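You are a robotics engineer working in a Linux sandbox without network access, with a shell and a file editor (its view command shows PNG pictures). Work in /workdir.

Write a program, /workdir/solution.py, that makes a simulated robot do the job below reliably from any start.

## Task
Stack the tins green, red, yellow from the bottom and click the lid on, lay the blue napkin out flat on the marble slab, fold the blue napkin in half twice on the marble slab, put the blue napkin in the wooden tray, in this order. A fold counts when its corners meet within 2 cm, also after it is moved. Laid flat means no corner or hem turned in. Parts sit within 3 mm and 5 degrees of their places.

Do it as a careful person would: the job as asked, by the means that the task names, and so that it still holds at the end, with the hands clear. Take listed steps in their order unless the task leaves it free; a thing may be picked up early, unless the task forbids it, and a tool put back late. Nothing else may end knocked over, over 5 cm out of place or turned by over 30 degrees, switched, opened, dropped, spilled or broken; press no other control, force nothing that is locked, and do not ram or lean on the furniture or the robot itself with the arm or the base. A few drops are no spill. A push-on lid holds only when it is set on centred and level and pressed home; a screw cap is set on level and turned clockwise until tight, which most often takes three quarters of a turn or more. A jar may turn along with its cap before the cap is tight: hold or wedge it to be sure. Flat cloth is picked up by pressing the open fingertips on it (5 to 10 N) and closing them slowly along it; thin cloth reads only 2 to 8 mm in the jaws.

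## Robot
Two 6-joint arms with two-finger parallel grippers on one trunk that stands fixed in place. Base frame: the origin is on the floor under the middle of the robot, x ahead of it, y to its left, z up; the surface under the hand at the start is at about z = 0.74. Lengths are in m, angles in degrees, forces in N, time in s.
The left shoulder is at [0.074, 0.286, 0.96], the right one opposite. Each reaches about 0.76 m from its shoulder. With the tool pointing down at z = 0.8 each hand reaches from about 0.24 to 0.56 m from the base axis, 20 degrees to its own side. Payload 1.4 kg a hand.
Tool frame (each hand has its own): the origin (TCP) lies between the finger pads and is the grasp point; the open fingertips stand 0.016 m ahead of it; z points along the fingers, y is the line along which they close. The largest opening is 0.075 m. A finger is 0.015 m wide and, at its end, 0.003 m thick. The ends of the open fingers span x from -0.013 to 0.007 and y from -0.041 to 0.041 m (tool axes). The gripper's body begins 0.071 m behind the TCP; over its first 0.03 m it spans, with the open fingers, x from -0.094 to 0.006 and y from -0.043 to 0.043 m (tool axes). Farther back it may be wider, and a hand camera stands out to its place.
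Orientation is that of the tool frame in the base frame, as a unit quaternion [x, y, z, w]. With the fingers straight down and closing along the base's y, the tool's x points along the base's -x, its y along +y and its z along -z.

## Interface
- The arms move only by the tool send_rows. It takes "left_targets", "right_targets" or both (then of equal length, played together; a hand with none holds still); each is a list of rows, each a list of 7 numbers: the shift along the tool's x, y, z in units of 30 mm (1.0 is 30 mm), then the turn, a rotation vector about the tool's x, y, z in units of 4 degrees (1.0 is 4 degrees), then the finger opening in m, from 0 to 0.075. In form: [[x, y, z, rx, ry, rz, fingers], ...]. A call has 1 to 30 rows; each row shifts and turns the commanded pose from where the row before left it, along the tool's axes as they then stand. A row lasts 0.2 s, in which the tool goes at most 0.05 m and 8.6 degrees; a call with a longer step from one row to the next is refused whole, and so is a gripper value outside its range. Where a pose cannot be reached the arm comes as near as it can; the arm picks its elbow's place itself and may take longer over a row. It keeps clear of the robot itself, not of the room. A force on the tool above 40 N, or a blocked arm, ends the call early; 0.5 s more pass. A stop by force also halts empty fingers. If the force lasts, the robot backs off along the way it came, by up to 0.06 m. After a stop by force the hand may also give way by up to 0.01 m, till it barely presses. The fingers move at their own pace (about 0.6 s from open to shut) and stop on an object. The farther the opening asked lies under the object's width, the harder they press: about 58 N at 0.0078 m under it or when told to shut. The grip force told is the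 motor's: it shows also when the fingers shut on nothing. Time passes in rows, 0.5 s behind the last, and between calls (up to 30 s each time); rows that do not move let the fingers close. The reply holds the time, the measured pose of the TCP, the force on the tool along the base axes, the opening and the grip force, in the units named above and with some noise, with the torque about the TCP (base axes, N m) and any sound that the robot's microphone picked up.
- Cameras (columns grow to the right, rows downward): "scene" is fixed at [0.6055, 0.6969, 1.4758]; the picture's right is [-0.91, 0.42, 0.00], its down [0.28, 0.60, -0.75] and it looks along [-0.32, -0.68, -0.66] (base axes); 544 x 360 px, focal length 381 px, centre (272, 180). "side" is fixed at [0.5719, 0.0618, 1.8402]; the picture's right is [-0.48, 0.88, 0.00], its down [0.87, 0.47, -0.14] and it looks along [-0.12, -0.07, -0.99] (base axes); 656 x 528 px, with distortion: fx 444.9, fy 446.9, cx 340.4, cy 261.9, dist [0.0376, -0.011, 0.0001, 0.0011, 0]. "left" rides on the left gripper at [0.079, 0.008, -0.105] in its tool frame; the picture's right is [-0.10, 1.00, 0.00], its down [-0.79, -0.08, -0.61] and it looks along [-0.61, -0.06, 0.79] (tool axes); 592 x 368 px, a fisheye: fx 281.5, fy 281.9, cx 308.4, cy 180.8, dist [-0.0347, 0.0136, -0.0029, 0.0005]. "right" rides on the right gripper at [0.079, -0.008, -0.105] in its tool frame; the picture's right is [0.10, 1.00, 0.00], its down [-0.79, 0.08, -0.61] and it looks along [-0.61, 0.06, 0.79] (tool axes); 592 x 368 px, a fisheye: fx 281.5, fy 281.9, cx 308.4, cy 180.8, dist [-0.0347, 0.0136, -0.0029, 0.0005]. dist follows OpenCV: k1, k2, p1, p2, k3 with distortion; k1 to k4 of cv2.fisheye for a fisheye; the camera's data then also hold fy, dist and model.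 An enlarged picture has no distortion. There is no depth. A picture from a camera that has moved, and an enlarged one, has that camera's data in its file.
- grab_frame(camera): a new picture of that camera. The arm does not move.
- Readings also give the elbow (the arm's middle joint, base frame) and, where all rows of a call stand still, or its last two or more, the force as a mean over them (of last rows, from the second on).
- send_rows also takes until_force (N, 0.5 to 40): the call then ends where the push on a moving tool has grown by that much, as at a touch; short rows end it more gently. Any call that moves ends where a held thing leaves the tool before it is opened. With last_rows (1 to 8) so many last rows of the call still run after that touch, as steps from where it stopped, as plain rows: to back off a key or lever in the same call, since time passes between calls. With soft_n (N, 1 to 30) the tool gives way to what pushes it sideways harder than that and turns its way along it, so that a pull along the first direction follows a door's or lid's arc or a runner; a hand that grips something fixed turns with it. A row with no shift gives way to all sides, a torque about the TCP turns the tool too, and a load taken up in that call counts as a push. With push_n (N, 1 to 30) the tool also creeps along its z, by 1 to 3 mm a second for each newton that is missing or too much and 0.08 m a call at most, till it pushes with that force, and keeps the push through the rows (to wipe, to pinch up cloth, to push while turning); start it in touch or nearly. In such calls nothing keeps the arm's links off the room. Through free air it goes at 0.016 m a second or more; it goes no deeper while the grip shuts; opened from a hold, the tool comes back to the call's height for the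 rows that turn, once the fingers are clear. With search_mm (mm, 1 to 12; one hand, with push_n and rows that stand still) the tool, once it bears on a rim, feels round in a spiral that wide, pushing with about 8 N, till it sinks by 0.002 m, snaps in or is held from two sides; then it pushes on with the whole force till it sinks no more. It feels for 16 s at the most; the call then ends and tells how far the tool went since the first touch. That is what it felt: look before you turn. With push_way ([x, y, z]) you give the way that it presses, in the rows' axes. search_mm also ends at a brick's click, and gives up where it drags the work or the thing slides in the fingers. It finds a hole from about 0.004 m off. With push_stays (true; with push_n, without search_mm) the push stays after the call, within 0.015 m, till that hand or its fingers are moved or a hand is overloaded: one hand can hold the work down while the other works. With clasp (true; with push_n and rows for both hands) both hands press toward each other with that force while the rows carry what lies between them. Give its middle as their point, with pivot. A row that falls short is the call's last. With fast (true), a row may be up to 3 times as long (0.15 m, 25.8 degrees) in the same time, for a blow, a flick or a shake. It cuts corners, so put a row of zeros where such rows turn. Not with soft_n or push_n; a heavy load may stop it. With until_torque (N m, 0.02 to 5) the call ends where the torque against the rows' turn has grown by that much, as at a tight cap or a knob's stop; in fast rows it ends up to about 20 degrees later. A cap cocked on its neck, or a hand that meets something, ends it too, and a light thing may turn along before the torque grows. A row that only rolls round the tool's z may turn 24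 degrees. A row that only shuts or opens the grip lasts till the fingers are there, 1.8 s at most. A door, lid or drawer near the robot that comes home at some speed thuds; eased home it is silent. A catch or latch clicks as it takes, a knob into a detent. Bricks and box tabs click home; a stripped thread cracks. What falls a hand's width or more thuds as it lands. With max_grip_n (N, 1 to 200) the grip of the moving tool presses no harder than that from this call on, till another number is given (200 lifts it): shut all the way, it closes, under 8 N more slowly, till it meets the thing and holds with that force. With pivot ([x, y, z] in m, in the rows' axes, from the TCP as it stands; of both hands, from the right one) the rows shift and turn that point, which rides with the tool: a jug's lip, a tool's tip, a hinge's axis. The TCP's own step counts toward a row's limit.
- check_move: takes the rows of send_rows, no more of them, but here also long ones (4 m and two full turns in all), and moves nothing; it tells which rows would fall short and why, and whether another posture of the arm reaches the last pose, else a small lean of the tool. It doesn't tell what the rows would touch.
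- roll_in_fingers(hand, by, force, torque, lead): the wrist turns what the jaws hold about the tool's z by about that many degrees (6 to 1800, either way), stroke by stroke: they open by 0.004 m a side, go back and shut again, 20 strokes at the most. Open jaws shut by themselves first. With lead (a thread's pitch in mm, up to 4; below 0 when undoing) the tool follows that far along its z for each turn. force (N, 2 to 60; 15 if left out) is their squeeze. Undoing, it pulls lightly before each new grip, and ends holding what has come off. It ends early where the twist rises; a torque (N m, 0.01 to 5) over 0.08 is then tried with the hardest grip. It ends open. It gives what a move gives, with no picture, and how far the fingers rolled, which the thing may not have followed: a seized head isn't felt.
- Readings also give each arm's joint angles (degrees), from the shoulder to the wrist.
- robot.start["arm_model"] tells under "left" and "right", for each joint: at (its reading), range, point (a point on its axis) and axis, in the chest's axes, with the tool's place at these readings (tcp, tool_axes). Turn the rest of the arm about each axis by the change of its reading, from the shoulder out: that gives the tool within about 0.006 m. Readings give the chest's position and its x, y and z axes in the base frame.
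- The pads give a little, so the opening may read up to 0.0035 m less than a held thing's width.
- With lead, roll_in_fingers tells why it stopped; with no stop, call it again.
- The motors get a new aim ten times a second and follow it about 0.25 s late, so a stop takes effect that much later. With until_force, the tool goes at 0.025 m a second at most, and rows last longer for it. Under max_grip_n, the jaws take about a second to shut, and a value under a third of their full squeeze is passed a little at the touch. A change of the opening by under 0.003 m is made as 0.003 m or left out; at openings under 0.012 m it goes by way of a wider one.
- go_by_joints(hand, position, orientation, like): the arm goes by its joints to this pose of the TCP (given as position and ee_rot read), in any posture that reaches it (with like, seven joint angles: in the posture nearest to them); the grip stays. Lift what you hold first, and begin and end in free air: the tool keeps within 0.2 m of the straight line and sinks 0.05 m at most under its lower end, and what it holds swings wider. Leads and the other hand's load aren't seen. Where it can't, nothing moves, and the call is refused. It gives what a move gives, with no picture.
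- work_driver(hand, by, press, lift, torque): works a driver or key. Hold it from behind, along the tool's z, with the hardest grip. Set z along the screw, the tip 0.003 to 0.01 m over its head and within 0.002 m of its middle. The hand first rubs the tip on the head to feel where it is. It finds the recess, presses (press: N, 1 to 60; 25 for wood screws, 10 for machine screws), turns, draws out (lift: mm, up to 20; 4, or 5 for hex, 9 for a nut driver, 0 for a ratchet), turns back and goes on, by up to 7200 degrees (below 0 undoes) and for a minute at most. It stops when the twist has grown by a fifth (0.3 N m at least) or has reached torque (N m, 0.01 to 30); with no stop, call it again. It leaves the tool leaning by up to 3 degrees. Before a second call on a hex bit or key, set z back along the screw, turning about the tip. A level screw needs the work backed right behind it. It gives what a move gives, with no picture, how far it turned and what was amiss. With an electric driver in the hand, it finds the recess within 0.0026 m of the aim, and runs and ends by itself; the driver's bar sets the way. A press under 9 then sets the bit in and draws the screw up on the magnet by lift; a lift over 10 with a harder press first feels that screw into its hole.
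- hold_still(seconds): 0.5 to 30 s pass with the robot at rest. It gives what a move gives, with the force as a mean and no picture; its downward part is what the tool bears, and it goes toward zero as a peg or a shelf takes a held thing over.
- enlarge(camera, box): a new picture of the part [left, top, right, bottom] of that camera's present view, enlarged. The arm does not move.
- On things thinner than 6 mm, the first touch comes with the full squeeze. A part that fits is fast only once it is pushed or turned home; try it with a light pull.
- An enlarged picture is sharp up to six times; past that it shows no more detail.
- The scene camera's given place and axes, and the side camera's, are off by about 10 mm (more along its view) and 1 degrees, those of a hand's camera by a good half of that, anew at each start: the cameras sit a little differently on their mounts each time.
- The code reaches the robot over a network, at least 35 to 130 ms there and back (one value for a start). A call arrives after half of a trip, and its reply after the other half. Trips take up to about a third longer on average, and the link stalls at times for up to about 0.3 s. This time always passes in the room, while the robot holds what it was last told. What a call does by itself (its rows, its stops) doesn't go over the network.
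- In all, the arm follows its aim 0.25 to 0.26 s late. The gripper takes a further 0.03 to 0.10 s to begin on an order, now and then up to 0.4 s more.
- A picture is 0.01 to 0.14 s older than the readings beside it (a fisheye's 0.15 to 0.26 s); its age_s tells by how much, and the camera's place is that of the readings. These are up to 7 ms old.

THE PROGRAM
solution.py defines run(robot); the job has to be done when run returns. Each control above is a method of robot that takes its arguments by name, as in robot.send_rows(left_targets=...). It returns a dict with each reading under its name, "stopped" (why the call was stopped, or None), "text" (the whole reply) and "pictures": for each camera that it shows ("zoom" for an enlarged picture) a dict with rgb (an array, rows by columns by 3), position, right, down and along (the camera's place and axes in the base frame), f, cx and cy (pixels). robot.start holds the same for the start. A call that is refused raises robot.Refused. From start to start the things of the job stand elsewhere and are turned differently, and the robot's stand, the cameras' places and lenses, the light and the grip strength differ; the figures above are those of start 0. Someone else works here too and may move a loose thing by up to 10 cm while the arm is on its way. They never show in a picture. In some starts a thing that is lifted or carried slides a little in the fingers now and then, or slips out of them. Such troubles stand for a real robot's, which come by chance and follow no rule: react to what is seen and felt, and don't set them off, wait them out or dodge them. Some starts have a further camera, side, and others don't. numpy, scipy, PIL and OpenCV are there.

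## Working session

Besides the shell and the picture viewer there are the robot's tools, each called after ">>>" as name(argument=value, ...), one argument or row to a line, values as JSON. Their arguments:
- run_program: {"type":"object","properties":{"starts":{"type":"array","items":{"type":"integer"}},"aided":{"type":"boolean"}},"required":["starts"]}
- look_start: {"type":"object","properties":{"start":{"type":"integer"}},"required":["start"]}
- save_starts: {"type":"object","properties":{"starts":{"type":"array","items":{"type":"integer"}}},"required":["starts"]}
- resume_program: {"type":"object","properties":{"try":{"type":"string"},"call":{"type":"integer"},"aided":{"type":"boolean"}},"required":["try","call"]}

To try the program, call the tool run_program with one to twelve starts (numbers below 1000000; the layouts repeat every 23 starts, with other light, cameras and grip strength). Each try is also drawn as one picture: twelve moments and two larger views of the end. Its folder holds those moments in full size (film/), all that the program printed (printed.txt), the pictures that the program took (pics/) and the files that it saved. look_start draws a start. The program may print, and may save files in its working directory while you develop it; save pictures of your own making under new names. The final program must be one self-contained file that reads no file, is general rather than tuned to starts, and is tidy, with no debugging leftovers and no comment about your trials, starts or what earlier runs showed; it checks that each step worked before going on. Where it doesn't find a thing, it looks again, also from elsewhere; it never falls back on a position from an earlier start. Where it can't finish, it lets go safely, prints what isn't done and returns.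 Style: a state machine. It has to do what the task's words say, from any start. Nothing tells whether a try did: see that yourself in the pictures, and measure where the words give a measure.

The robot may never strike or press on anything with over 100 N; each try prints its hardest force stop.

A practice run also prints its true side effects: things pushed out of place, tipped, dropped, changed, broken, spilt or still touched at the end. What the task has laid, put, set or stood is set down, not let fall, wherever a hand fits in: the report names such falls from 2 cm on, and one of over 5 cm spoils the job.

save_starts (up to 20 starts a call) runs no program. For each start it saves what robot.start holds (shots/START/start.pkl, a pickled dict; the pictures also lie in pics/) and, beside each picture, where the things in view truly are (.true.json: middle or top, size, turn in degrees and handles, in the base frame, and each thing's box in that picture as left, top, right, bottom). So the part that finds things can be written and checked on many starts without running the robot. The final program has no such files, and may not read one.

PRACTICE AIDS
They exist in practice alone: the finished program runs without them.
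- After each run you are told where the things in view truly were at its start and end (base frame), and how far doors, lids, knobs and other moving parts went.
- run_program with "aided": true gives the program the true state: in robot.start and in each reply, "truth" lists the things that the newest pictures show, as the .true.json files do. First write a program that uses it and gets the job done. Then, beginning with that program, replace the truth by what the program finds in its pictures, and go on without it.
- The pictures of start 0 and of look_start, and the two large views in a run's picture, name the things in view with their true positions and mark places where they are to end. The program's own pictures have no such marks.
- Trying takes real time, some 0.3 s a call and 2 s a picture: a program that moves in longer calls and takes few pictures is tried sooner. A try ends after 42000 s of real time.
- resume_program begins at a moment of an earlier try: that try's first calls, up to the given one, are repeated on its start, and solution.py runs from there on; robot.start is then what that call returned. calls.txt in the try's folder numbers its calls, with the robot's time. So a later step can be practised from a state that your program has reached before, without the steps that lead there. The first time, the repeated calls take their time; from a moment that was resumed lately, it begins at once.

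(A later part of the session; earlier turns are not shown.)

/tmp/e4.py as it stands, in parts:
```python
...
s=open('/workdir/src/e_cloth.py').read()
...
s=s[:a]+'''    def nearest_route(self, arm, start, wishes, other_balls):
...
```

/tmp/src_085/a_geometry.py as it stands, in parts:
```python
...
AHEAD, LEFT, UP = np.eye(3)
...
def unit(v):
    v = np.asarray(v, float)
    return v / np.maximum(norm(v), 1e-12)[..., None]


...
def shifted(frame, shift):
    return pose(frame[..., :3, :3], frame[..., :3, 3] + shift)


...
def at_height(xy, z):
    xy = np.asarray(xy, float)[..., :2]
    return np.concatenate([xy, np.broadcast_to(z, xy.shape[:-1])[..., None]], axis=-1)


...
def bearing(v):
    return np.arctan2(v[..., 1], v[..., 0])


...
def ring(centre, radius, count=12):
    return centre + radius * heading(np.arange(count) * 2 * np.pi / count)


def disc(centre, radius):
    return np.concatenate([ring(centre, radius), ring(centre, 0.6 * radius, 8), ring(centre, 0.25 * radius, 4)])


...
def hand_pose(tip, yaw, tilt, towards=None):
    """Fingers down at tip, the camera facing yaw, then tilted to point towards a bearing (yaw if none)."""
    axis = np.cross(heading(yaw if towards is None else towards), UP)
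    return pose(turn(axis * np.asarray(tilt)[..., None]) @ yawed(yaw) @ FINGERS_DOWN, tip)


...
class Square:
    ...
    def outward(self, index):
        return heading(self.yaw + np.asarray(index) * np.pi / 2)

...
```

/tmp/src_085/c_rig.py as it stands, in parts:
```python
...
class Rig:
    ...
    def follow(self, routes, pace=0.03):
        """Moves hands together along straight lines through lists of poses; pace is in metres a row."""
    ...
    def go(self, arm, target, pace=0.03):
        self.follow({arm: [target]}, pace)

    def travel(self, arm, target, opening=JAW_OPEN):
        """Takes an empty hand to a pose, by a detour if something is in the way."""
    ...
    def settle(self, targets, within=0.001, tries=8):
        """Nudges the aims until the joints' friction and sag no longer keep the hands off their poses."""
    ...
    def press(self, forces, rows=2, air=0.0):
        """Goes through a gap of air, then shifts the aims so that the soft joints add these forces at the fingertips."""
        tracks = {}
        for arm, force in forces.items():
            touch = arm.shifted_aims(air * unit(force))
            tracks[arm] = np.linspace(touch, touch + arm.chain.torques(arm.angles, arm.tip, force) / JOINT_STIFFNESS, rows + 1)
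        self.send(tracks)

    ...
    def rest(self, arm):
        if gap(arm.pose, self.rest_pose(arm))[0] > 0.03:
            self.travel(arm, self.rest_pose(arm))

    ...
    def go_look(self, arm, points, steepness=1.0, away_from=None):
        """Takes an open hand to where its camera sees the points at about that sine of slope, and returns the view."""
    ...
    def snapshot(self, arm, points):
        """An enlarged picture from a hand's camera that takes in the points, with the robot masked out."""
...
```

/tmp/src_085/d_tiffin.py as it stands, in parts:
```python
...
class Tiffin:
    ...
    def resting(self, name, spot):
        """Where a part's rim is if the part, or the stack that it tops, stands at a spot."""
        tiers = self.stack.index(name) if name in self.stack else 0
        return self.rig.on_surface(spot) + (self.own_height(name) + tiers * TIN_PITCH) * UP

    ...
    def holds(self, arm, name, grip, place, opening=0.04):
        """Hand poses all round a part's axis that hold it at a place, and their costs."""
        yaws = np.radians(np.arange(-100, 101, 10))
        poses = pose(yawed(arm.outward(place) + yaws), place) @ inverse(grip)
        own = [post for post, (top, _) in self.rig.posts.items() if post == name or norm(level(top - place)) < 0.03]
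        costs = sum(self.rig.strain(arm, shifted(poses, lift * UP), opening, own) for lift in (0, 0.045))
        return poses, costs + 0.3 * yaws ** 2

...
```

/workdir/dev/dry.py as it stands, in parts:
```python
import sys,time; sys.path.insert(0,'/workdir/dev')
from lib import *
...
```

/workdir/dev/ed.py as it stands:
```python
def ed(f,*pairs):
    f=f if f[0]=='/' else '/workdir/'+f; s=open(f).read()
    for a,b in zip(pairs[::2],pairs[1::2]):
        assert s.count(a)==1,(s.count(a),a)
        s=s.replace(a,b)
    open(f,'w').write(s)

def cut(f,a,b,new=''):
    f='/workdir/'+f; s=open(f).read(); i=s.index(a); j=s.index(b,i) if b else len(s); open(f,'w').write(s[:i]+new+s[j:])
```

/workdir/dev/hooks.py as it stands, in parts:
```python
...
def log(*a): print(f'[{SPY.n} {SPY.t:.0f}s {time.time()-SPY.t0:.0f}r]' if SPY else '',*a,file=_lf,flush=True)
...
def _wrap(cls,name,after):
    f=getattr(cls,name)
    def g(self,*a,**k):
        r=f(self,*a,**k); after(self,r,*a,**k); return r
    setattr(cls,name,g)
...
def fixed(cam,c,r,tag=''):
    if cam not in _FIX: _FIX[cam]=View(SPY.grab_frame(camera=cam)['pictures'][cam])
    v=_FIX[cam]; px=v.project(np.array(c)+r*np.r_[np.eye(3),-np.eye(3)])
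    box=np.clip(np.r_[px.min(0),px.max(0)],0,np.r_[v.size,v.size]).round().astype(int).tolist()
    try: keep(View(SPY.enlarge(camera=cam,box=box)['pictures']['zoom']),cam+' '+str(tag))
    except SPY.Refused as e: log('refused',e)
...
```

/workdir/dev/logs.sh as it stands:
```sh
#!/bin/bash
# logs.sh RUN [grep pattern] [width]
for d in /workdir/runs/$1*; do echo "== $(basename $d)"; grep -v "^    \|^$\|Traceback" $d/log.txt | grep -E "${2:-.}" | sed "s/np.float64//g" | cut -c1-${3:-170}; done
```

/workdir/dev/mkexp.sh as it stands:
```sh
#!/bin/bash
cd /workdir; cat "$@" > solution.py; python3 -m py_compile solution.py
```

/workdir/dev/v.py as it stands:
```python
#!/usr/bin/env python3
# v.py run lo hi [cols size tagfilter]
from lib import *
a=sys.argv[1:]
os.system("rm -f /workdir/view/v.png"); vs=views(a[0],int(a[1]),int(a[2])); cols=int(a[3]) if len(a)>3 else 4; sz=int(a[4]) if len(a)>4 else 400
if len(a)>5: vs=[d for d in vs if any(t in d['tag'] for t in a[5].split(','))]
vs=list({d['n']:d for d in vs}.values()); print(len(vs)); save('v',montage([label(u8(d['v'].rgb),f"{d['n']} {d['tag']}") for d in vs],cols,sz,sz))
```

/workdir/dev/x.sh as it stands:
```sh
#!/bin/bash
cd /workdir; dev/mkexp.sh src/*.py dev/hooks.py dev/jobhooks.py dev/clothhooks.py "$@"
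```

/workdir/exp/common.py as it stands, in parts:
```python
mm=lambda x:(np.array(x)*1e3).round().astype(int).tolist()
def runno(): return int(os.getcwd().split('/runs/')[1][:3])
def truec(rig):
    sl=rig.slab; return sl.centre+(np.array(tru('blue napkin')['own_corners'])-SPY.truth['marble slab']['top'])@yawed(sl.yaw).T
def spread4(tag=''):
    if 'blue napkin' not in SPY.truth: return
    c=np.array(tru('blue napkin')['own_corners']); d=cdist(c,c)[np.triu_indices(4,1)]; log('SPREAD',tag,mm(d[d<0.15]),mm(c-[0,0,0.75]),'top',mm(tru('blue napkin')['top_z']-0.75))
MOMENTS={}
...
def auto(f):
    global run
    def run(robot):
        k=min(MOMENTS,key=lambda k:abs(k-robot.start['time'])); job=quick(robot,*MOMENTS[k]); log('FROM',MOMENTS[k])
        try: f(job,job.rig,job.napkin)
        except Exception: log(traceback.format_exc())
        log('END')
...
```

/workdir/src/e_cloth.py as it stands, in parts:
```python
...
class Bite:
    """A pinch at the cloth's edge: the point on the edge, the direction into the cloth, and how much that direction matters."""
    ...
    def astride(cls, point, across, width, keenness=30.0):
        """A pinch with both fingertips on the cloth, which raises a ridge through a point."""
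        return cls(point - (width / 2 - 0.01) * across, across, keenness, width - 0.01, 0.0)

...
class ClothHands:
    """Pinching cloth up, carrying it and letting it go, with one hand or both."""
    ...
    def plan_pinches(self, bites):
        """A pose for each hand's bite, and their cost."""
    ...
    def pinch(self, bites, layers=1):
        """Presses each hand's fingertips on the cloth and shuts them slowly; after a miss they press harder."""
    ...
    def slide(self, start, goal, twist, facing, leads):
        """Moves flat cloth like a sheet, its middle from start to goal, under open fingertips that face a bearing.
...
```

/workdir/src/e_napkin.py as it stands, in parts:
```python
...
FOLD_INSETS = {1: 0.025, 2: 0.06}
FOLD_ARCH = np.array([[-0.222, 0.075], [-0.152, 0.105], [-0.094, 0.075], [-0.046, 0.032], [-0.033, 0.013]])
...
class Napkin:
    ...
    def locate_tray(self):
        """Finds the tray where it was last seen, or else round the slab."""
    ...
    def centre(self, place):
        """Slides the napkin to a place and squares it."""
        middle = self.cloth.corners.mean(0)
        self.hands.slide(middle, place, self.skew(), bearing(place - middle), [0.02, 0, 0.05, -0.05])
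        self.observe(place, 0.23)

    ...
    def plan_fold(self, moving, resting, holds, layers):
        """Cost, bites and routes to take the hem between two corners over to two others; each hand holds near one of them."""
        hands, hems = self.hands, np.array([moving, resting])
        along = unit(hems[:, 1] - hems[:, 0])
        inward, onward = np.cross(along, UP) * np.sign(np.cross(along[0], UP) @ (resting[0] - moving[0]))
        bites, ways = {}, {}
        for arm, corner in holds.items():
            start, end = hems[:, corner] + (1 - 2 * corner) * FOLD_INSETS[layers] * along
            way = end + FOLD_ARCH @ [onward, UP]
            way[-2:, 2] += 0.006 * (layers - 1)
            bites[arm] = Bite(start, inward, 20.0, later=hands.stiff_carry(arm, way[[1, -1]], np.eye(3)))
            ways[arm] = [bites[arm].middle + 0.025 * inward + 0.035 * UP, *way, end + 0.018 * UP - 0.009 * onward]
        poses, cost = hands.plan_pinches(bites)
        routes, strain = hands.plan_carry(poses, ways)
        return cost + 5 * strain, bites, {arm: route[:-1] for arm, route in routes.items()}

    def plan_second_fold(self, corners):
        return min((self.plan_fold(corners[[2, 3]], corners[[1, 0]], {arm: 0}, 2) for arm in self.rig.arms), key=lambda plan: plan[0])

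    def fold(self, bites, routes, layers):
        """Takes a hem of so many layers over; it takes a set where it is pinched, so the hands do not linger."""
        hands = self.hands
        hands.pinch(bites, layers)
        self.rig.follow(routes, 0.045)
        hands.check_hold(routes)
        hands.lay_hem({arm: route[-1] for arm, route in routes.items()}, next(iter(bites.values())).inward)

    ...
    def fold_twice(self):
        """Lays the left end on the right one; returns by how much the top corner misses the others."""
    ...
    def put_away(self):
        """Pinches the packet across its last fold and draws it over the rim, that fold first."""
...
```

```bash
cd /workdir; dev/logs.sh 089 "drawn|landed|SPREAD|swatch|SETB|Err|Setb" 220; cd dev; python3 v.py 089_start15 297 9999 3 500
```

```text
== 089_start15
[324 448s 25r]   drawn [('left', 3.2, [-1, -16, 3], 'yaw 3 z [ 0.   -0.02 -1.  ]')]
[324 448s 25r] SPREAD pinched [17, 9] [[533, 429, 33], [531, 431, 16], [563, 151, 1], [554, 148, 1]] top 33
[325 450s 38r]   landed [([-4, -1, 3], [-0.0, -0.03, -1.0], [[41, 0, 20], [33, 5, 11], [69, -15, -21], [60, -19, -21]])]
[328 456s 56r] SPREAD released [18, 25, 16, 33, 25, 9] [[543, 132, 1], [534, 138, 16], [561, 150, 1], [553, 145, 1]] top 39
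[339 467s 77r] SPREAD smoothed [18, 25, 16, 33, 25, 9] [[542, 132, 1], [533, 138, 15], [560, 150, 1], [552, 145, 1]] top 39
[348 476s 98r] SPREAD smoothed [18, 25, 16, 32, 23, 10] [[541, 132, 1], [534, 138, 16], [559, 150, 1], [551, 144, 1]] top 40
[351 480s 102r]   swatch top shift [-16, -4] fit 0.67 true-found [[-4, -5, -4], [-11, 1, 11], [14, 13, -4], [6, 7, -4]]
[368 507s 143r]   drawn [('left', 24.8, [-10, -21, 75], 'yaw 3 z [ 0.31 -0.12 -0.94]')]
<run_path>.Setback: the cloth did not come up between the fingers
4
```

View /workdir/view/v.png

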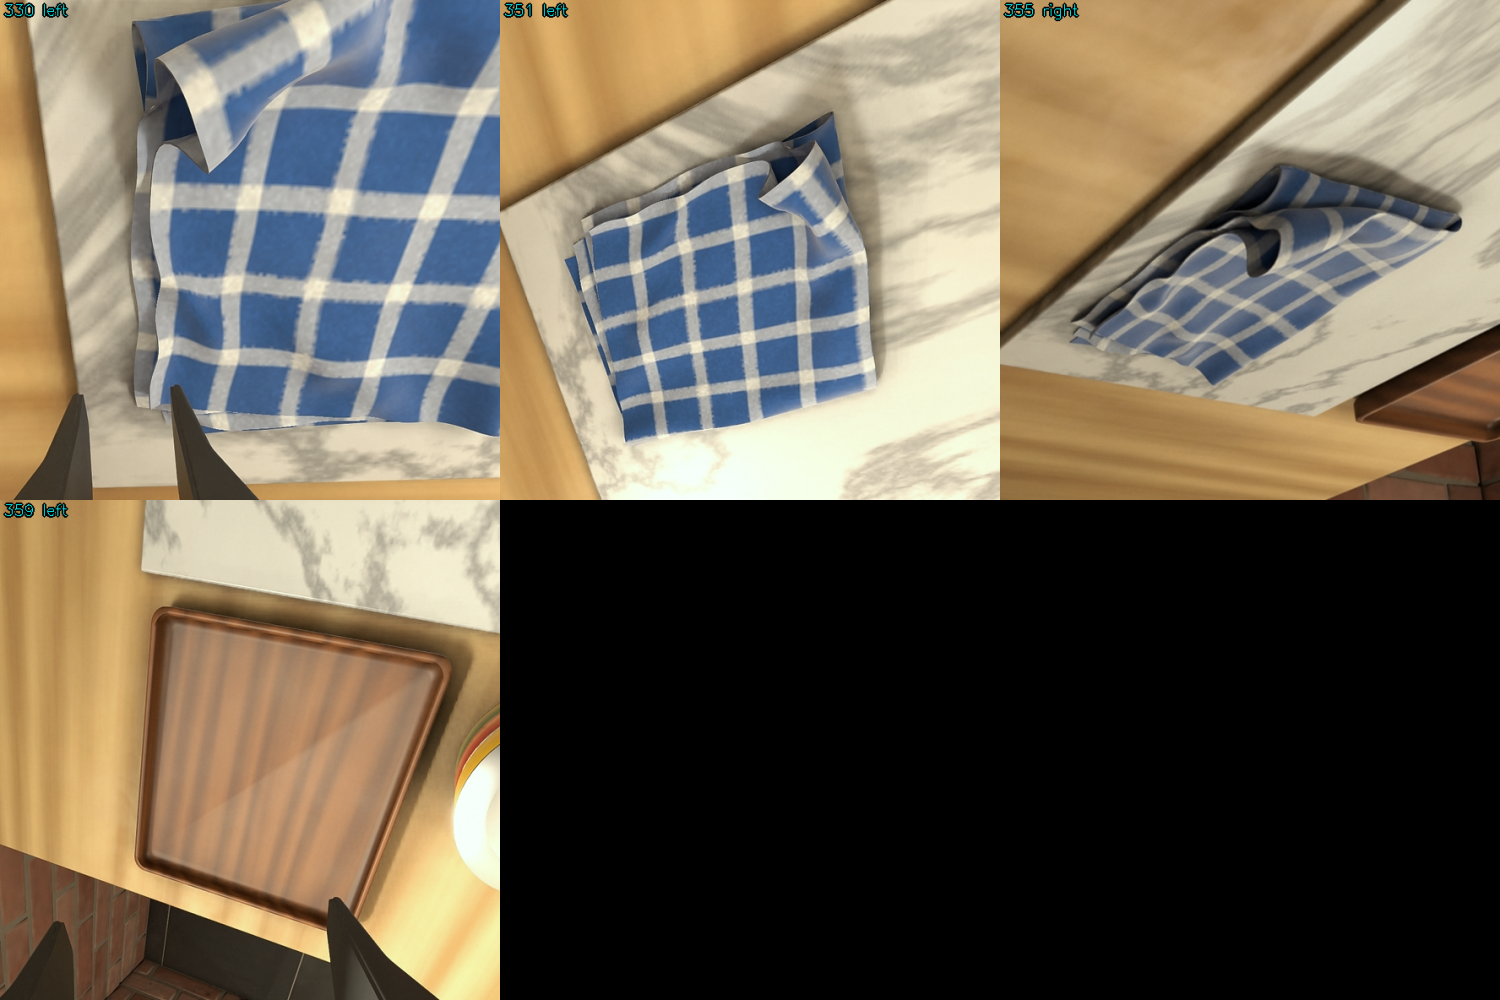

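```bash
cd /workdir; cat > exp/k.py <<'EOF'
FOLD_TOLERANCE=np.inf
def f(j,r,n):
    co=n.cloth.corners; c=co.mean(0); h=n.hands
    for a in r.arms: r.rest(a)
    _,bites,routes=n.plan_second_fold(co); a=r.left
    r.travel(r.right,hand_pose(np.array([0.6,-0.04,0.84]),1.3,0.8)); h.pinch(bites,2); R=routes[a]; log(mm(R[:,:3,3]-co[1]))
    for i in range(0,len(R),2):
        r.snapshot(r.right,ring(c+[0.02,0,0.05],0.14)); fixed('scene',c+[0.02,0,0.04],0.14)
        r.follow({a:R[i:i+2]},0.045); spread4(i)
    r.snapshot(r.right,ring(c+[0.02,0,0.05],0.14)); fixed('scene',c+[0.02,0,0.04],0.14)
auto(f)
EOF
dev/x.sh exp/common.py exp/k.py; python3 -c "import solution"
```

```text
(no output)
```

>>> resume_program(
  try="088_start15",
  call=316,
  aided=true,
)

```text
start 15: the program ran to its end; ended at 465 s after 33 calls; force stops 0; side effects: lunch napkin is still touched; picture: runs/090_start15/film.png
truly, at the start (base frame, m): green tiffin tin middle [0.295, 0.54, 0.763], turned -90.0 degrees; red tiffin tin middle [0.307, 0.056, 0.763], turned -113.0 degrees; yellow tiffin tin middle [0.277, 0.66, 0.763], turned 119.0 degrees; tiffin lid middle [0.272, -0.083, 0.754], turned 131.0 degrees; blue napkin middle [0.556, 0.024, 0.76], its own corners [[0.559, 0.053, 0.741], [0.631, -0.002, 0.742], [0.59, 0.061, 0.778], [0.464, 0.024, 0.741]], 21% lying open; marble slab top [0.41, 0.29, 0.75], turned -90.0 degrees; lunch tray top [0.468, 0.6, 0.745], turned -89.0 degrees; wooden tray middle [0.468, 0.6, 0.751], turned -89.0 degrees
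truly, at the end (base frame, m): green tiffin tin middle [0.295, 0.54, 0.763], turned -90.0 degrees; red tiffin tin middle [0.295, 0.541, 0.803], turned -43.0 degrees; yellow tiffin tin middle [0.295, 0.542, 0.843], turned 121.0 degrees; tiffin lid middle [0.295, 0.542, 0.874], turned -148.0 degrees; blue napkin middle [0.477, 0.218, 0.757], its own corners [[0.533, 0.167, 0.791], [0.522, 0.17, 0.782], [0.564, 0.152, 0.751], [0.554, 0.148, 0.751]], 25% lying open; marble slab top [0.41, 0.29, 0.75], turned -90.0 degrees; lunch tray top [0.468, 0.6, 0.745], turned -89.0 degrees; wooden tray middle [0.468, 0.6, 0.751], turned -89.0 degrees
```

```bash
cd /workdir; dev/logs.sh 090 . 260; cd dev; python3 v.py 090_start15 297 9999 4 400
```

```text
== 090_start15
00:23:34
[316 435s 0r] FROM ('088_start15', 316, 316)
[325 452s 29r]   drawn [('left', 3.2, [1, -13, 3], 'yaw 3 z [ 0.01 -0.01 -1.  ]')]
[325 452s 29r] [[-60, 275, 35], [-72, 244, 55], [-84, 214, 75], [-81, 179, 90], [-77, 144, 105], [-73, 116, 90], [-70, 87, 75], [-67, 63, 56], [-65, 39, 38], [-63, 26, 19]]
[330 454s 43r] SPREAD 0 [15, 9] [[527, 387, 81], [520, 389, 68], [563, 152, 1], [554, 149, 1]] top 81
[334 457s 55r] SPREAD 2 [15, 9] [[517, 318, 110], [508, 321, 99], [563, 152, 1], [554, 149, 1]] top 110
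[338 459s 65r] SPREAD 4 [14, 9] [[525, 253, 114], [515, 256, 105], [563, 152, 1], [554, 149, 1]] top 114
[342 461s 77r] SPREAD 6 [14, 97, 96, 98, 96, 9] [[529, 203, 76], [518, 207, 68], [563, 152, 1], [554, 149, 1]] top 76
[346 463s 87r] SPREAD 8 [15, 53, 49, 55, 50, 11] [[533, 167, 41], [522, 170, 32], [564, 152, 1], [554, 148, 1]] top 43
[349 464s 93r] END
12
```

View /workdir/view/v.png

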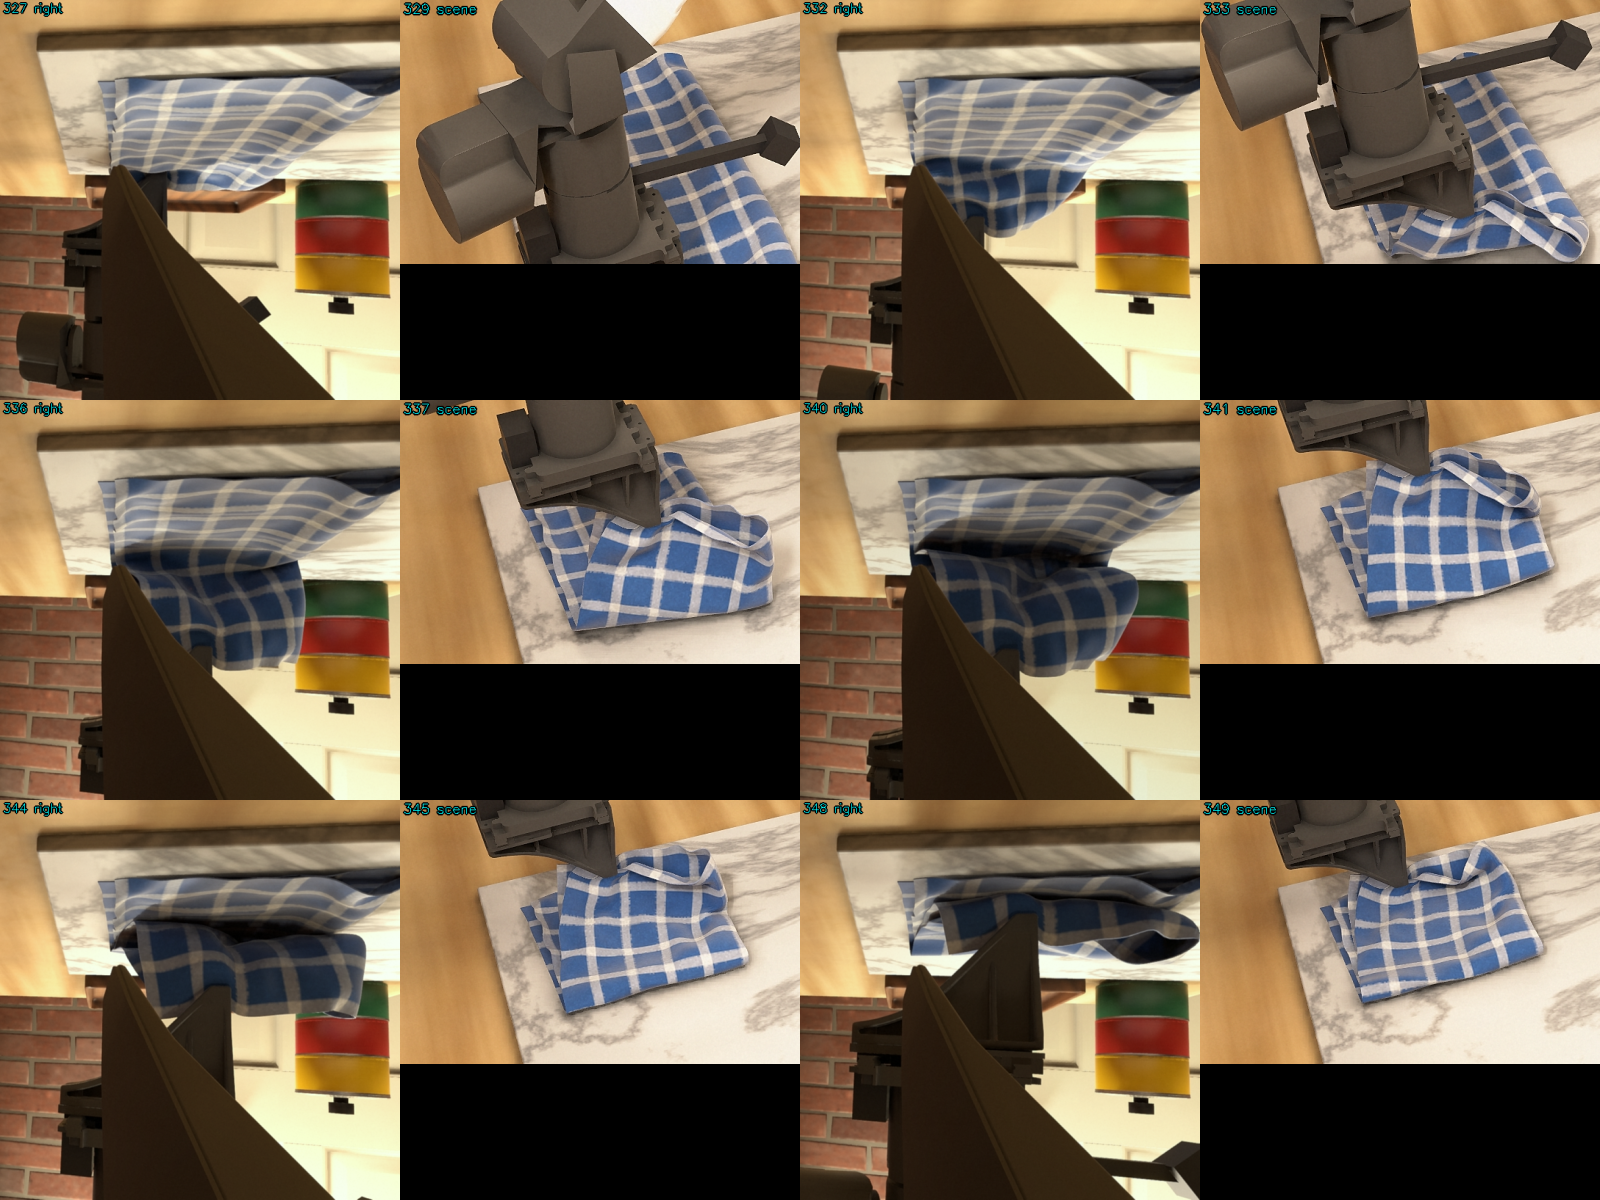

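```bash
cd /workdir; tail -8 runs/089_start15/calls.txt | cut -c1-200; cat > /tmp/e.py <<'EOF'
import sys; sys.path.insert(0,'/workdir/dev')
from ed import *
cut('src/e_napkin.py','        hands, hems = self.hands','            way[-2:, 2]','''        hands, bites, ways = self.hands, {}, {}
        for arm, corner in holds.items():
            onward = unit(resting[corner] - moving[corner])
            inset = FOLD_INSETS[layers] * unit(moving[1 - corner] - moving[corner])
            start, end = moving[corner] + inset, resting[corner] + inset - 2 * (inset @ onward) * onward
            way = end + FOLD_ARCH @ [onward, UP]
''')
ed('src/e_napkin.py','Bite(start, inward, 20.0, later','Bite(start, onward, 20.0, later','middle + 0.025 * inward +','middle + 0.025 * onward +')
EOF
python3 /tmp/e.py; cat >> exp/common.py <<'EOF'
_rel=ClothHands.release
def _rel2(h,arms): arms=list(arms); log('  release at',[round(a.opening*1e3,1) for a in arms]); _rel(h,arms)
ClothHands.release=_rel2
EOF
cat > exp/k.py <<'EOF'
FOLD_TOLERANCE=np.inf
_wrap(ClothHands,'pinch',lambda h,r,b,*a:spread4('pinched'))
def f(j,r,n):
    log('corners',mm(n.cloth.corners),mm(truec(r))); n.fold_twice(); n.locate_tray(); n.put_away(); spread4('put'); fixed('scene',n.cloth.centre,0.1)
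auto(f)
EOF
dev/x.sh exp/common.py exp/k.py; python3 -c "import solution"
```

```text
361 497.4 s send_rows
362 498.2 s send_rows
363 499.0 s send_rows
364 499.8 s send_rows
365 500.9 s send_rows
366 502.9 s send_rows
367 503.9 s send_rows
368 506.6 s send_rows
```

>>> resume_program(
  try="088_start15",
  call=316,
  aided=true,
)

```text
start 15: the program ran to its end; ended at 500 s after 44 calls; force stops 0; side effects: none; picture: runs/091_start15/film.png
truly, at the start (base frame, m): green tiffin tin middle [0.295, 0.54, 0.763], turned -90.0 degrees; red tiffin tin middle [0.307, 0.056, 0.763], turned -113.0 degrees; yellow tiffin tin middle [0.277, 0.66, 0.763], turned 119.0 degrees; tiffin lid middle [0.272, -0.083, 0.754], turned 131.0 degrees; blue napkin middle [0.556, 0.024, 0.76], its own corners [[0.559, 0.053, 0.741], [0.631, -0.002, 0.742], [0.59, 0.061, 0.778], [0.464, 0.024, 0.741]], 21% lying open; marble slab top [0.41, 0.29, 0.75], turned -90.0 degrees; lunch tray top [0.468, 0.6, 0.745], turned -89.0 degrees; wooden tray middle [0.468, 0.6, 0.751], turned -89.0 degrees
truly, at the end (base frame, m): green tiffin tin middle [0.295, 0.54, 0.763], turned -90.0 degrees; red tiffin tin middle [0.295, 0.541, 0.803], turned -43.0 degrees; yellow tiffin tin middle [0.295, 0.542, 0.843], turned 121.0 degrees; tiffin lid middle [0.295, 0.542, 0.874], turned -148.0 degrees; blue napkin middle [0.48, 0.205, 0.754], its own corners [[0.546, 0.132, 0.756], [0.533, 0.14, 0.769], [0.557, 0.123, 0.751], [0.547, 0.116, 0.751]], 27% lying open; marble slab top [0.41, 0.29, 0.75], turned -90.0 degrees; lunch tray top [0.468, 0.6, 0.745], turned -89.0 degrees; wooden tray middle [0.468, 0.6, 0.751], turned -89.0 degrees
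```

```bash
cd /workdir; dev/logs.sh 091 "corners|release at|drawn|landed|SPREAD|swatch|SETB|Err|Setb" 220; cd dev; python3 v.py 091_start15 297 9999 5 320
```

```text
== 091_start15
[316 435s 0r] corners [[411, 126, 750], [561, 143, 750], [559, 455, 750], [406, 447, 750]] [[551, 442, 760], [545, 455, 751], [563, 149, 751], [555, 146, 751]]
[324 448s 33r]   drawn [('left', 3.8, [-1, -17, 3], 'yaw 0 z [-0.   -0.02 -1.  ]')]
[324 448s 33r] SPREAD pinched [18, 9] [[534, 425, 33], [531, 429, 16], [563, 149, 1], [554, 146, 1]] top 33
[325 451s 46r]   landed [([-3, -1, 3], [-0.0, -0.03, -1.0], [[44, -1, 22], [33, 3, 12], [65, -30, -21], [55, -35, -21]])]
[328 457s 68r] SPREAD released [28, 13, 9, 40, 37, 12] [[549, 145, 6], [533, 160, 24], [561, 144, 1], [551, 138, 1]] top 28
[338 467s 91r] SPREAD smoothed [16, 13, 10, 29, 23, 12] [[548, 145, 6], [535, 146, 16], [560, 144, 1], [550, 137, 1]] top 29
[346 476s 112r] SPREAD smoothed [20, 13, 9, 32, 27, 12] [[547, 145, 4], [534, 150, 19], [560, 144, 1], [550, 137, 1]] top 29
[349 479s 115r]   swatch top shift [-16, 7] fit 0.66 true-found [[2, -3, -1], [-11, 2, 14], [15, -4, -4], [5, -11, -4]]
[358 496s 151r]   release at [2.4]
[360 500s 165r]   drawn [('left', 24.5, [-11, -21, 73], 'yaw 1 z [ 0.3  -0.14 -0.94]')]
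<run_path>.Setback: the cloth did not come up between the fingers
3
```

View /workdir/view/v.png

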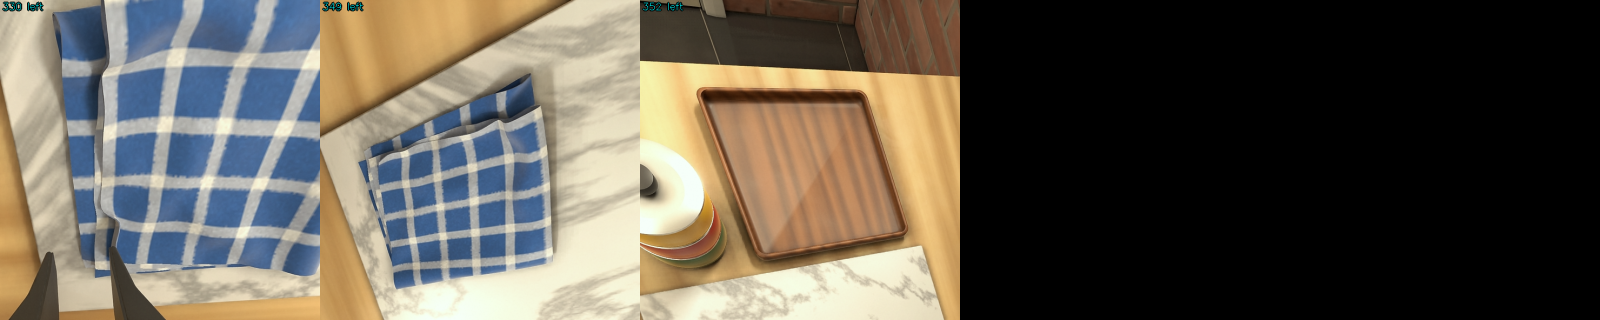

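```bash
cd /workdir; for d in /tmp/src_035 /tmp/src_039 /tmp/src_046 /tmp/src_053 /tmp/src_055; do echo == $d; grep -h -A1 "def fold_twice\|def fold_once\|def fold(" $d/e*.py | grep '"""'; done; grep -n "def fold_twice" -A32 /tmp/src_055/e_napkin.py; grep -l astride exp/*.py; ls -t exp | head -30 | tr '\n' ' '
```

```text
== /tmp/src_035
        """Lets the napkin hang by its near hem, lays the lower half away from the robot and the upper half back over it."""
        """Turns the left end of the halved napkin over onto the right one."""
== /tmp/src_039
        """Lets the napkin hang by its near hem, lays the lower half away from the robot and the upper half back over it."""
        """Turns the left end of the halved napkin over onto the right one."""
== /tmp/src_046
== /tmp/src_053
        """Folds the napkin with both hands, the fold towards the robot."""
        """Folds the doubled napkin with one hand, the fold towards the tray; only a wide pinch takes up both layers."""
== /tmp/src_055
        """Pinches a ridge of that width across the napkin's middle and lays it at one of the ends, towards the robot."""
        """Only a wide pinch takes up both layers."""
274:    def fold_twice(self):
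275-        """Only a wide pinch takes up both layers."""
276-        self.fold(0.072, [np.r_[self.rig.slab.centre[0] + x, self.lane[1:]] for x in (-0.01, -0.05, -0.09, -0.13)])
277-
278-    def put_away(self):
279-        """Pinches the packet across its last fold and draws it over the rim, that fold first."""
280-        rig, tray = self.rig, self.tray
281-        arm, corners = rig.nearer(tray.centre), self.cloth.corners()
282-        onward = max(tray.outward(np.arange(4)), key=lambda out: out @ (tray.centre - rig.slab.centre))
283-        edge = max((corners + np.roll(corners, 1, 0)) / 2, key=lambda middle: middle @ onward)
284-        spoke = edge - corners.mean(0)
285-        twist = wrap(bearing(onward) - bearing(spoke))
286-        end = at_height(tray.centre + (norm(spoke) - 0.02) * onward, rig.table + TRAY_FLOOR + 0.01)
287-        way = end + np.array([[-0.26, 0.025], [-0.2, 0.045], [-0.14, 0.055], [-0.09, 0.05], [-0.045, 0.035], [0, 0]]) @ [onward, UP]
288-        way = way[(way - edge) @ onward >= min((end - edge) @ onward, 0)]
289-        bite = Bite.astride(edge - 0.022 * unit(spoke), unit(np.cross(UP, spoke)), 0.05)
290-        bite.later = self.hands.stiff_carry(arm, way, yawed(twist))
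291-        rig.rest(rig.other(arm))
292-        self.hands.pinch({arm: bite})
293-        self.hands.carry({arm: [arm.tip + 0.02 * UP + 0.01 * onward, *way]}, twist, 0.0, 0.015)
294-        self.hands.release([arm])
295-        self.observe(tray.centre, 0.16)
296-
297-    def turn_packet(self):
298-        """Turns the packet's last fold towards the tray."""
299-        rig, tray, skew = self.rig, self.tray, self.skew()
300-        onward = max(tray.outward(np.arange(4)), key=lambda out: out @ (tray.centre - rig.slab.centre))
301-        goal = rig.slab.centre + [min(0.03, 0.47 - rig.slab.centre[0]), 0.03 * onward[1], 0]
302-        self.hands.slide(self.cloth.corners().mean(0), goal, wrap(bearing(-onward) - rig.slab.yaw + skew), rig.slab.yaw - skew)
303-        self.observe(goal, 0.15)
exp/f2.py
exp/g2.py
k.py common.py j.py i.py h.py p.py g.py f5.py common4.py f4.py f3.py f2.py common3.py full.py f1.py g3.py g4.py common2.py g2.py g1.py s2.py s1.py w1.py film.py e1.py d1.py d8.py d7.py d6.py d5.py 
```

```bash
cd /workdir; cat >> exp/common.py <<'EOF'
def moment2(run,ck,run2,call):
    for l in open(f'/workdir/runs/{run2}/calls.txt'):
        if l.split()[0]==str(call): MOMENTS[float(l.split()[1])]=(run,ck,call)
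moment2('088_start15',316,'091_start15',349)
EOF
cat > exp/k.py <<'EOF'
def f(j,r,n):
    a=r.left; b=r.right
    r.travel(b,hand_pose(np.array([0.56,0.03,0.8]),1.3-np.pi,0.9,1.3)) if 0 else None
    def shot(tag):
        c=truec(r)[1]; r.rest(a); fixed('scene',c,0.05,tag); r.go_look(b,disc(c+[-0.02,0.01,0],0.05),0.3); r.rest(b)
    def poke(dx,dy,F=6,z=0.025):
        c=truec(r)[1]; p=hand_pose(at_height(c+[dx,dy,0],0.75+z),0.0,0.2)
        r.travel(a,shifted(p,0.02*UP),0.0); r.go(a,p); r.settle({a:p},0.001,3); r.go(a,shifted(p,(0.008-z)*UP),0.008); r.press({a:-F*UP},2,0.004); spread4(('pressed',dx,dy,F,mm(a.tip-[0,0,0.75])))
        r.follow({a:[shifted(a.pose,0.003*UP),shifted(p,0.02*UP)]},0.015); spread4('after')
    shot('before')
    poke(-0.004,0.002); poke(-0.012,0.012); poke(-0.025,0.003); poke(-0.004,0.025);  poke(-0.025,0.025); poke(-0.004,0.002,15); shot('after')
auto(f)
EOF
dev/x.sh exp/common.py exp/k.py; python3 -c "import solution"
```

```text
(no output)
```

>>> resume_program(
  try="091_start15",
  call=349,
  aided=true,
)

```text
start 15: the program ran to its end; ended at 550 s after 59 calls; force stops 0; side effects: none; picture: runs/092_start15/film.png
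truly, at the start (base frame, m): green tiffin tin middle [0.295, 0.54, 0.763], turned -90.0 degrees; red tiffin tin middle [0.307, 0.056, 0.763], turned -113.0 degrees; yellow tiffin tin middle [0.277, 0.66, 0.763], turned 119.0 degrees; tiffin lid middle [0.272, -0.083, 0.754], turned 131.0 degrees; blue napkin middle [0.556, 0.024, 0.76], its own corners [[0.559, 0.053, 0.741], [0.631, -0.002, 0.742], [0.59, 0.061, 0.778], [0.464, 0.024, 0.741]], 21% lying open; marble slab top [0.41, 0.29, 0.75], turned -90.0 degrees; lunch tray top [0.468, 0.6, 0.745], turned -89.0 degrees; wooden tray middle [0.468, 0.6, 0.751], turned -89.0 degrees
truly, at the end (base frame, m): green tiffin tin middle [0.295, 0.54, 0.763], turned -90.0 degrees; red tiffin tin middle [0.295, 0.541, 0.803], turned -43.0 degrees; yellow tiffin tin middle [0.295, 0.542, 0.843], turned 121.0 degrees; tiffin lid middle [0.295, 0.542, 0.874], turned -148.0 degrees; blue napkin middle [0.477, 0.222, 0.755], its own corners [[0.54, 0.144, 0.754], [0.528, 0.146, 0.767], [0.553, 0.142, 0.751], [0.542, 0.135, 0.751]], 26% lying open; marble slab top [0.41, 0.29, 0.75], turned -90.0 degrees; lunch tray top [0.468, 0.6, 0.745], turned -89.0 degrees; wooden tray middle [0.468, 0.6, 0.751], turned -89.0 degrees
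```

```bash
cd /workdir; dev/logs.sh 092 . 220; cd dev; python3 v.py 092_start15 297 9999 4 400
```

```text
== 092_start15
00:37:30
[349 479s 0r] FROM ('088_start15', 316, 349)
[363 499s 20r] SPREAD ('pressed', -0.004, 0.002, 6, [528, 155, 6]) [13, 13, 10, 26, 19, 12] [[546, 145, 4], [533, 143, 5], [559, 144, 1], [550, 136, 2]] top 29
[364 501s 25r] SPREAD after [18, 12, 10, 30, 25, 12] [[547, 145, 4], [534, 147, 17], [559, 144, 1], [550, 136, 1]] top 29
[371 507s 32r] SPREAD ('pressed', -0.012, 0.012, 6, [519, 161, 6]) [14, 13, 10, 27, 20, 13] [[545, 144, 4], [532, 144, 9], [558, 143, 1], [548, 135, 2]] top 29
[372 509s 38r] SPREAD after [18, 13, 10, 30, 25, 12] [[544, 145, 4], [532, 147, 17], [557, 143, 1], [547, 136, 1]] top 29
[379 515s 46r] SPREAD ('pressed', -0.025, 0.003, 6, [503, 151, 6]) [15, 14, 10, 28, 21, 13] [[543, 144, 5], [530, 143, 12], [556, 143, 1], [546, 135, 1]] top 29
[380 516s 51r] SPREAD after [18, 12, 9, 30, 24, 12] [[544, 144, 4], [531, 146, 17], [556, 143, 1], [546, 136, 1]] top 29
[387 523s 59r] SPREAD ('pressed', -0.004, 0.025, 6, [525, 173, 5]) [16, 13, 10, 28, 24, 12] [[543, 145, 6], [531, 149, 15], [555, 143, 1], [545, 136, 1]] top 29
[388 524s 64r] SPREAD after [18, 13, 9, 30, 25, 12] [[543, 144, 4], [531, 147, 17], [556, 143, 1], [546, 136, 1]] top 29
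[395 530s 73r] SPREAD ('pressed', -0.025, 0.025, 6, [503, 176, 5]) [20, 13, 9, 31, 27, 12] [[542, 144, 4], [530, 149, 19], [555, 143, 1], [545, 136, 1]] top 29
[396 532s 77r] SPREAD after [18, 13, 10, 30, 25, 13] [[541, 144, 4], [529, 147, 17], [554, 143, 1], [544, 135, 1]] top 29
[401 537s 85r] SPREAD ('pressed', -0.004, 0.002, 15, [522, 153, 3]) [12, 13, 10, 25, 17, 13] [[540, 144, 4], [528, 142, 4], [553, 143, 1], [543, 135, 2]] top 29
[402 539s 93r] SPREAD after [18, 13, 10, 30, 24, 13] [[540, 144, 4], [528, 146, 17], [553, 142, 1], [542, 135, 1]] top 29
[408 550s 102r] END
4
```

View /workdir/view/v.png

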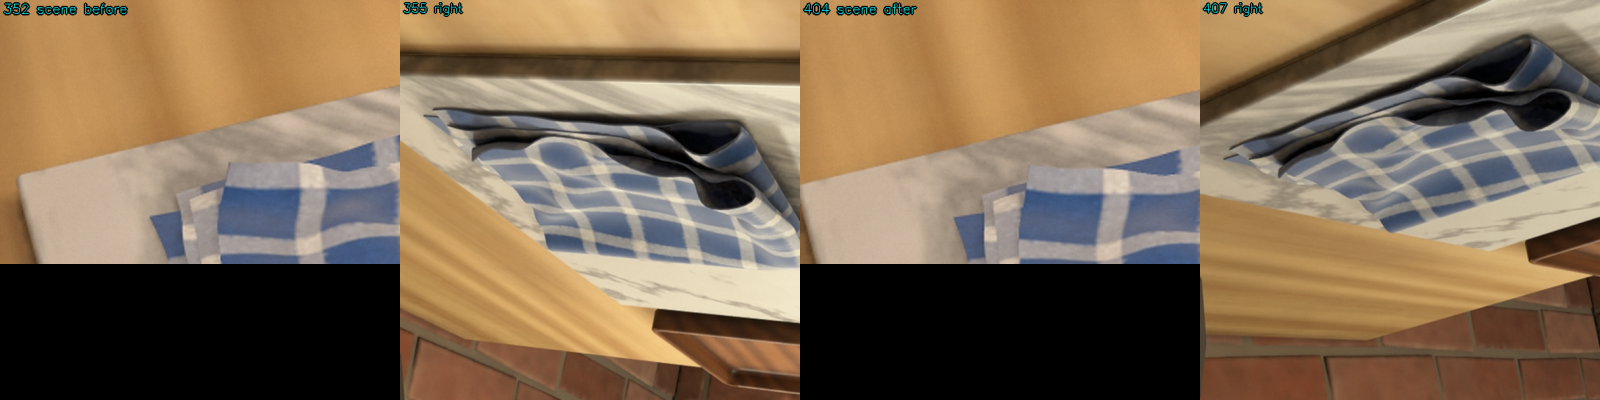

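```bash
cd /workdir; cat > exp/k.py <<'EOF'
LEAN=[0]
_pc=ClothHands.plan_carry
ClothHands.plan_carry=lambda h,s,w,t=0.0,l=None:_pc(h,s,w,t,LEAN[0] if l is None else l)
_wrap(ClothHands,'pinch',lambda h,r,b,*a:spread4('pinched'))
def iron(r,n,a):
    sl=r.slab; out=-sl.outward(1); c=truec(r); over=(c[1]-sl.centre)@out-0.185; mid=at_height(c.mean(0)+[-0.075,0.075,0],sl.centre[2])
    n.hands.slide(mid,mid+(0.018-over)*out,0.0,bearing(out),[0.02,0]); spread4('slid'); c=truec(r)
    for dx in (0.008,):
        spot=at_height(c[1]-dx*AHEAD,sl.centre[2]); spot+=(0.185+0.017-(spot-sl.centre)@out)*out
        p=n.hands.plan_pinches({a:Bite.astride(spot-0.04*out,out,0.0)})[0][a]; s=lambda u,z:shifted(p,(u+0.04)*out+z*UP)
        r.travel(a,s(-0.035,0.045),0.0); r.go(a,s(-0.035,0.013),0.015); r.settle({a:s(-0.035,0.013)},0.0015,2)
        r.follow({a:[s(-0.004,0.012),s(0,0.002)]},0.008); r.settle({a:s(0,0.002)},0.0015,2); r.press({a:-6*UP},2,0.008); spread4(('pressed',mm(a.tip-spot)))
        r.follow({a:[shifted(a.pose,0.003*UP),s(0,0.045)]},0.015); spread4('ironed')
    r.rest(a); r.go_look(r.right,disc(c[1]+[-0.02,0.01,0],0.05),0.3); r.rest(r.right)
def g(j,r,n,ins=0.06,lean=0,depth=0.028,irn=True):
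    FOLD_INSETS[2]=ins; LEAN[0]=np.radians(lean); co=n.cloth.corners; c=truec(r); co[2,:2]=c[:2,:2].mean(0); co[1,:2]=c[2:,:2].mean(0)
    for a in r.arms: r.rest(a)
    _,b,routes=n.plan_second_fold(co); n.fold(b,routes,2); r.rest(r.left); fixed('scene',co[1]+[-0.07,0.07,0],0.1); LEAN[0]=0
    if irn: iron(r,n,r.left)
CASES={93:dict(ins=0.085,lean=40),94:dict(ins=0.035,lean=0)}
auto(lambda j,r,n:(log('CASE',CASES[runno()]),g(j,r,n,**CASES[runno()])))
EOF
dev/x.sh exp/common.py exp/k.py; python3 -c "import solution"
```

```text
(no output)
```

>>> resume_program(
  try="088_start15",
  call=316,
  aided=true,
)

```text
start 15: the program ran to its end; ended at 499 s after 40 calls; force stops 0; side effects: none; picture: runs/093_start15/film.png
truly, at the start (base frame, m): green tiffin tin middle [0.295, 0.54, 0.763], turned -90.0 degrees; red tiffin tin middle [0.307, 0.056, 0.763], turned -113.0 degrees; yellow tiffin tin middle [0.277, 0.66, 0.763], turned 119.0 degrees; tiffin lid middle [0.272, -0.083, 0.754], turned 131.0 degrees; blue napkin middle [0.556, 0.024, 0.76], its own corners [[0.559, 0.053, 0.741], [0.631, -0.002, 0.742], [0.59, 0.061, 0.778], [0.464, 0.024, 0.741]], 21% lying open; marble slab top [0.41, 0.29, 0.75], turned -90.0 degrees; lunch tray top [0.468, 0.6, 0.745], turned -89.0 degrees; wooden tray middle [0.468, 0.6, 0.751], turned -89.0 degrees
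truly, at the end (base frame, m): green tiffin tin middle [0.295, 0.54, 0.763], turned -90.0 degrees; red tiffin tin middle [0.295, 0.541, 0.803], turned -43.0 degrees; yellow tiffin tin middle [0.295, 0.542, 0.843], turned 121.0 degrees; tiffin lid middle [0.295, 0.542, 0.874], turned -148.0 degrees; blue napkin middle [0.475, 0.06, 0.747], its own corners [[0.559, -0.005, 0.743], [0.471, 0.092, 0.745], [0.564, 0.001, 0.741], [0.554, -0.008, 0.741]], 25% lying open; marble slab top [0.41, 0.29, 0.75], turned -90.0 degrees; lunch tray top [0.468, 0.6, 0.745], turned -89.0 degrees; wooden tray middle [0.468, 0.6, 0.751], turned -89.0 degrees
```

>>> resume_program(
  try="088_start15",
  call=316,
  aided=true,
)

```text
start 15: the program ran to its end; ended at 486 s after 34 calls; force stops 0; side effects: lunch napkin is still touched; picture: runs/094_start15/film.png
truly, at the start (base frame, m): green tiffin tin middle [0.295, 0.54, 0.763], turned -90.0 degrees; red tiffin tin middle [0.307, 0.056, 0.763], turned -113.0 degrees; yellow tiffin tin middle [0.277, 0.66, 0.763], turned 119.0 degrees; tiffin lid middle [0.272, -0.083, 0.754], turned 131.0 degrees; blue napkin middle [0.556, 0.024, 0.76], its own corners [[0.559, 0.053, 0.741], [0.631, -0.002, 0.742], [0.59, 0.061, 0.778], [0.464, 0.024, 0.741]], 21% lying open; marble slab top [0.41, 0.29, 0.75], turned -90.0 degrees; lunch tray top [0.468, 0.6, 0.745], turned -89.0 degrees; wooden tray middle [0.468, 0.6, 0.751], turned -89.0 degrees
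truly, at the end (base frame, m): green tiffin tin middle [0.295, 0.54, 0.763], turned -90.0 degrees; red tiffin tin middle [0.295, 0.541, 0.803], turned -43.0 degrees; yellow tiffin tin middle [0.295, 0.542, 0.843], turned 121.0 degrees; tiffin lid middle [0.295, 0.542, 0.874], turned -148.0 degrees; blue napkin middle [0.482, 0.141, 0.753], its own corners [[0.553, 0.069, 0.743], [0.533, 0.08, 0.76], [0.559, 0.069, 0.741], [0.549, 0.06, 0.743]], 25% lying open; marble slab top [0.41, 0.29, 0.75], turned -90.0 degrees; lunch tray top [0.468, 0.6, 0.745], turned -89.0 degrees
```

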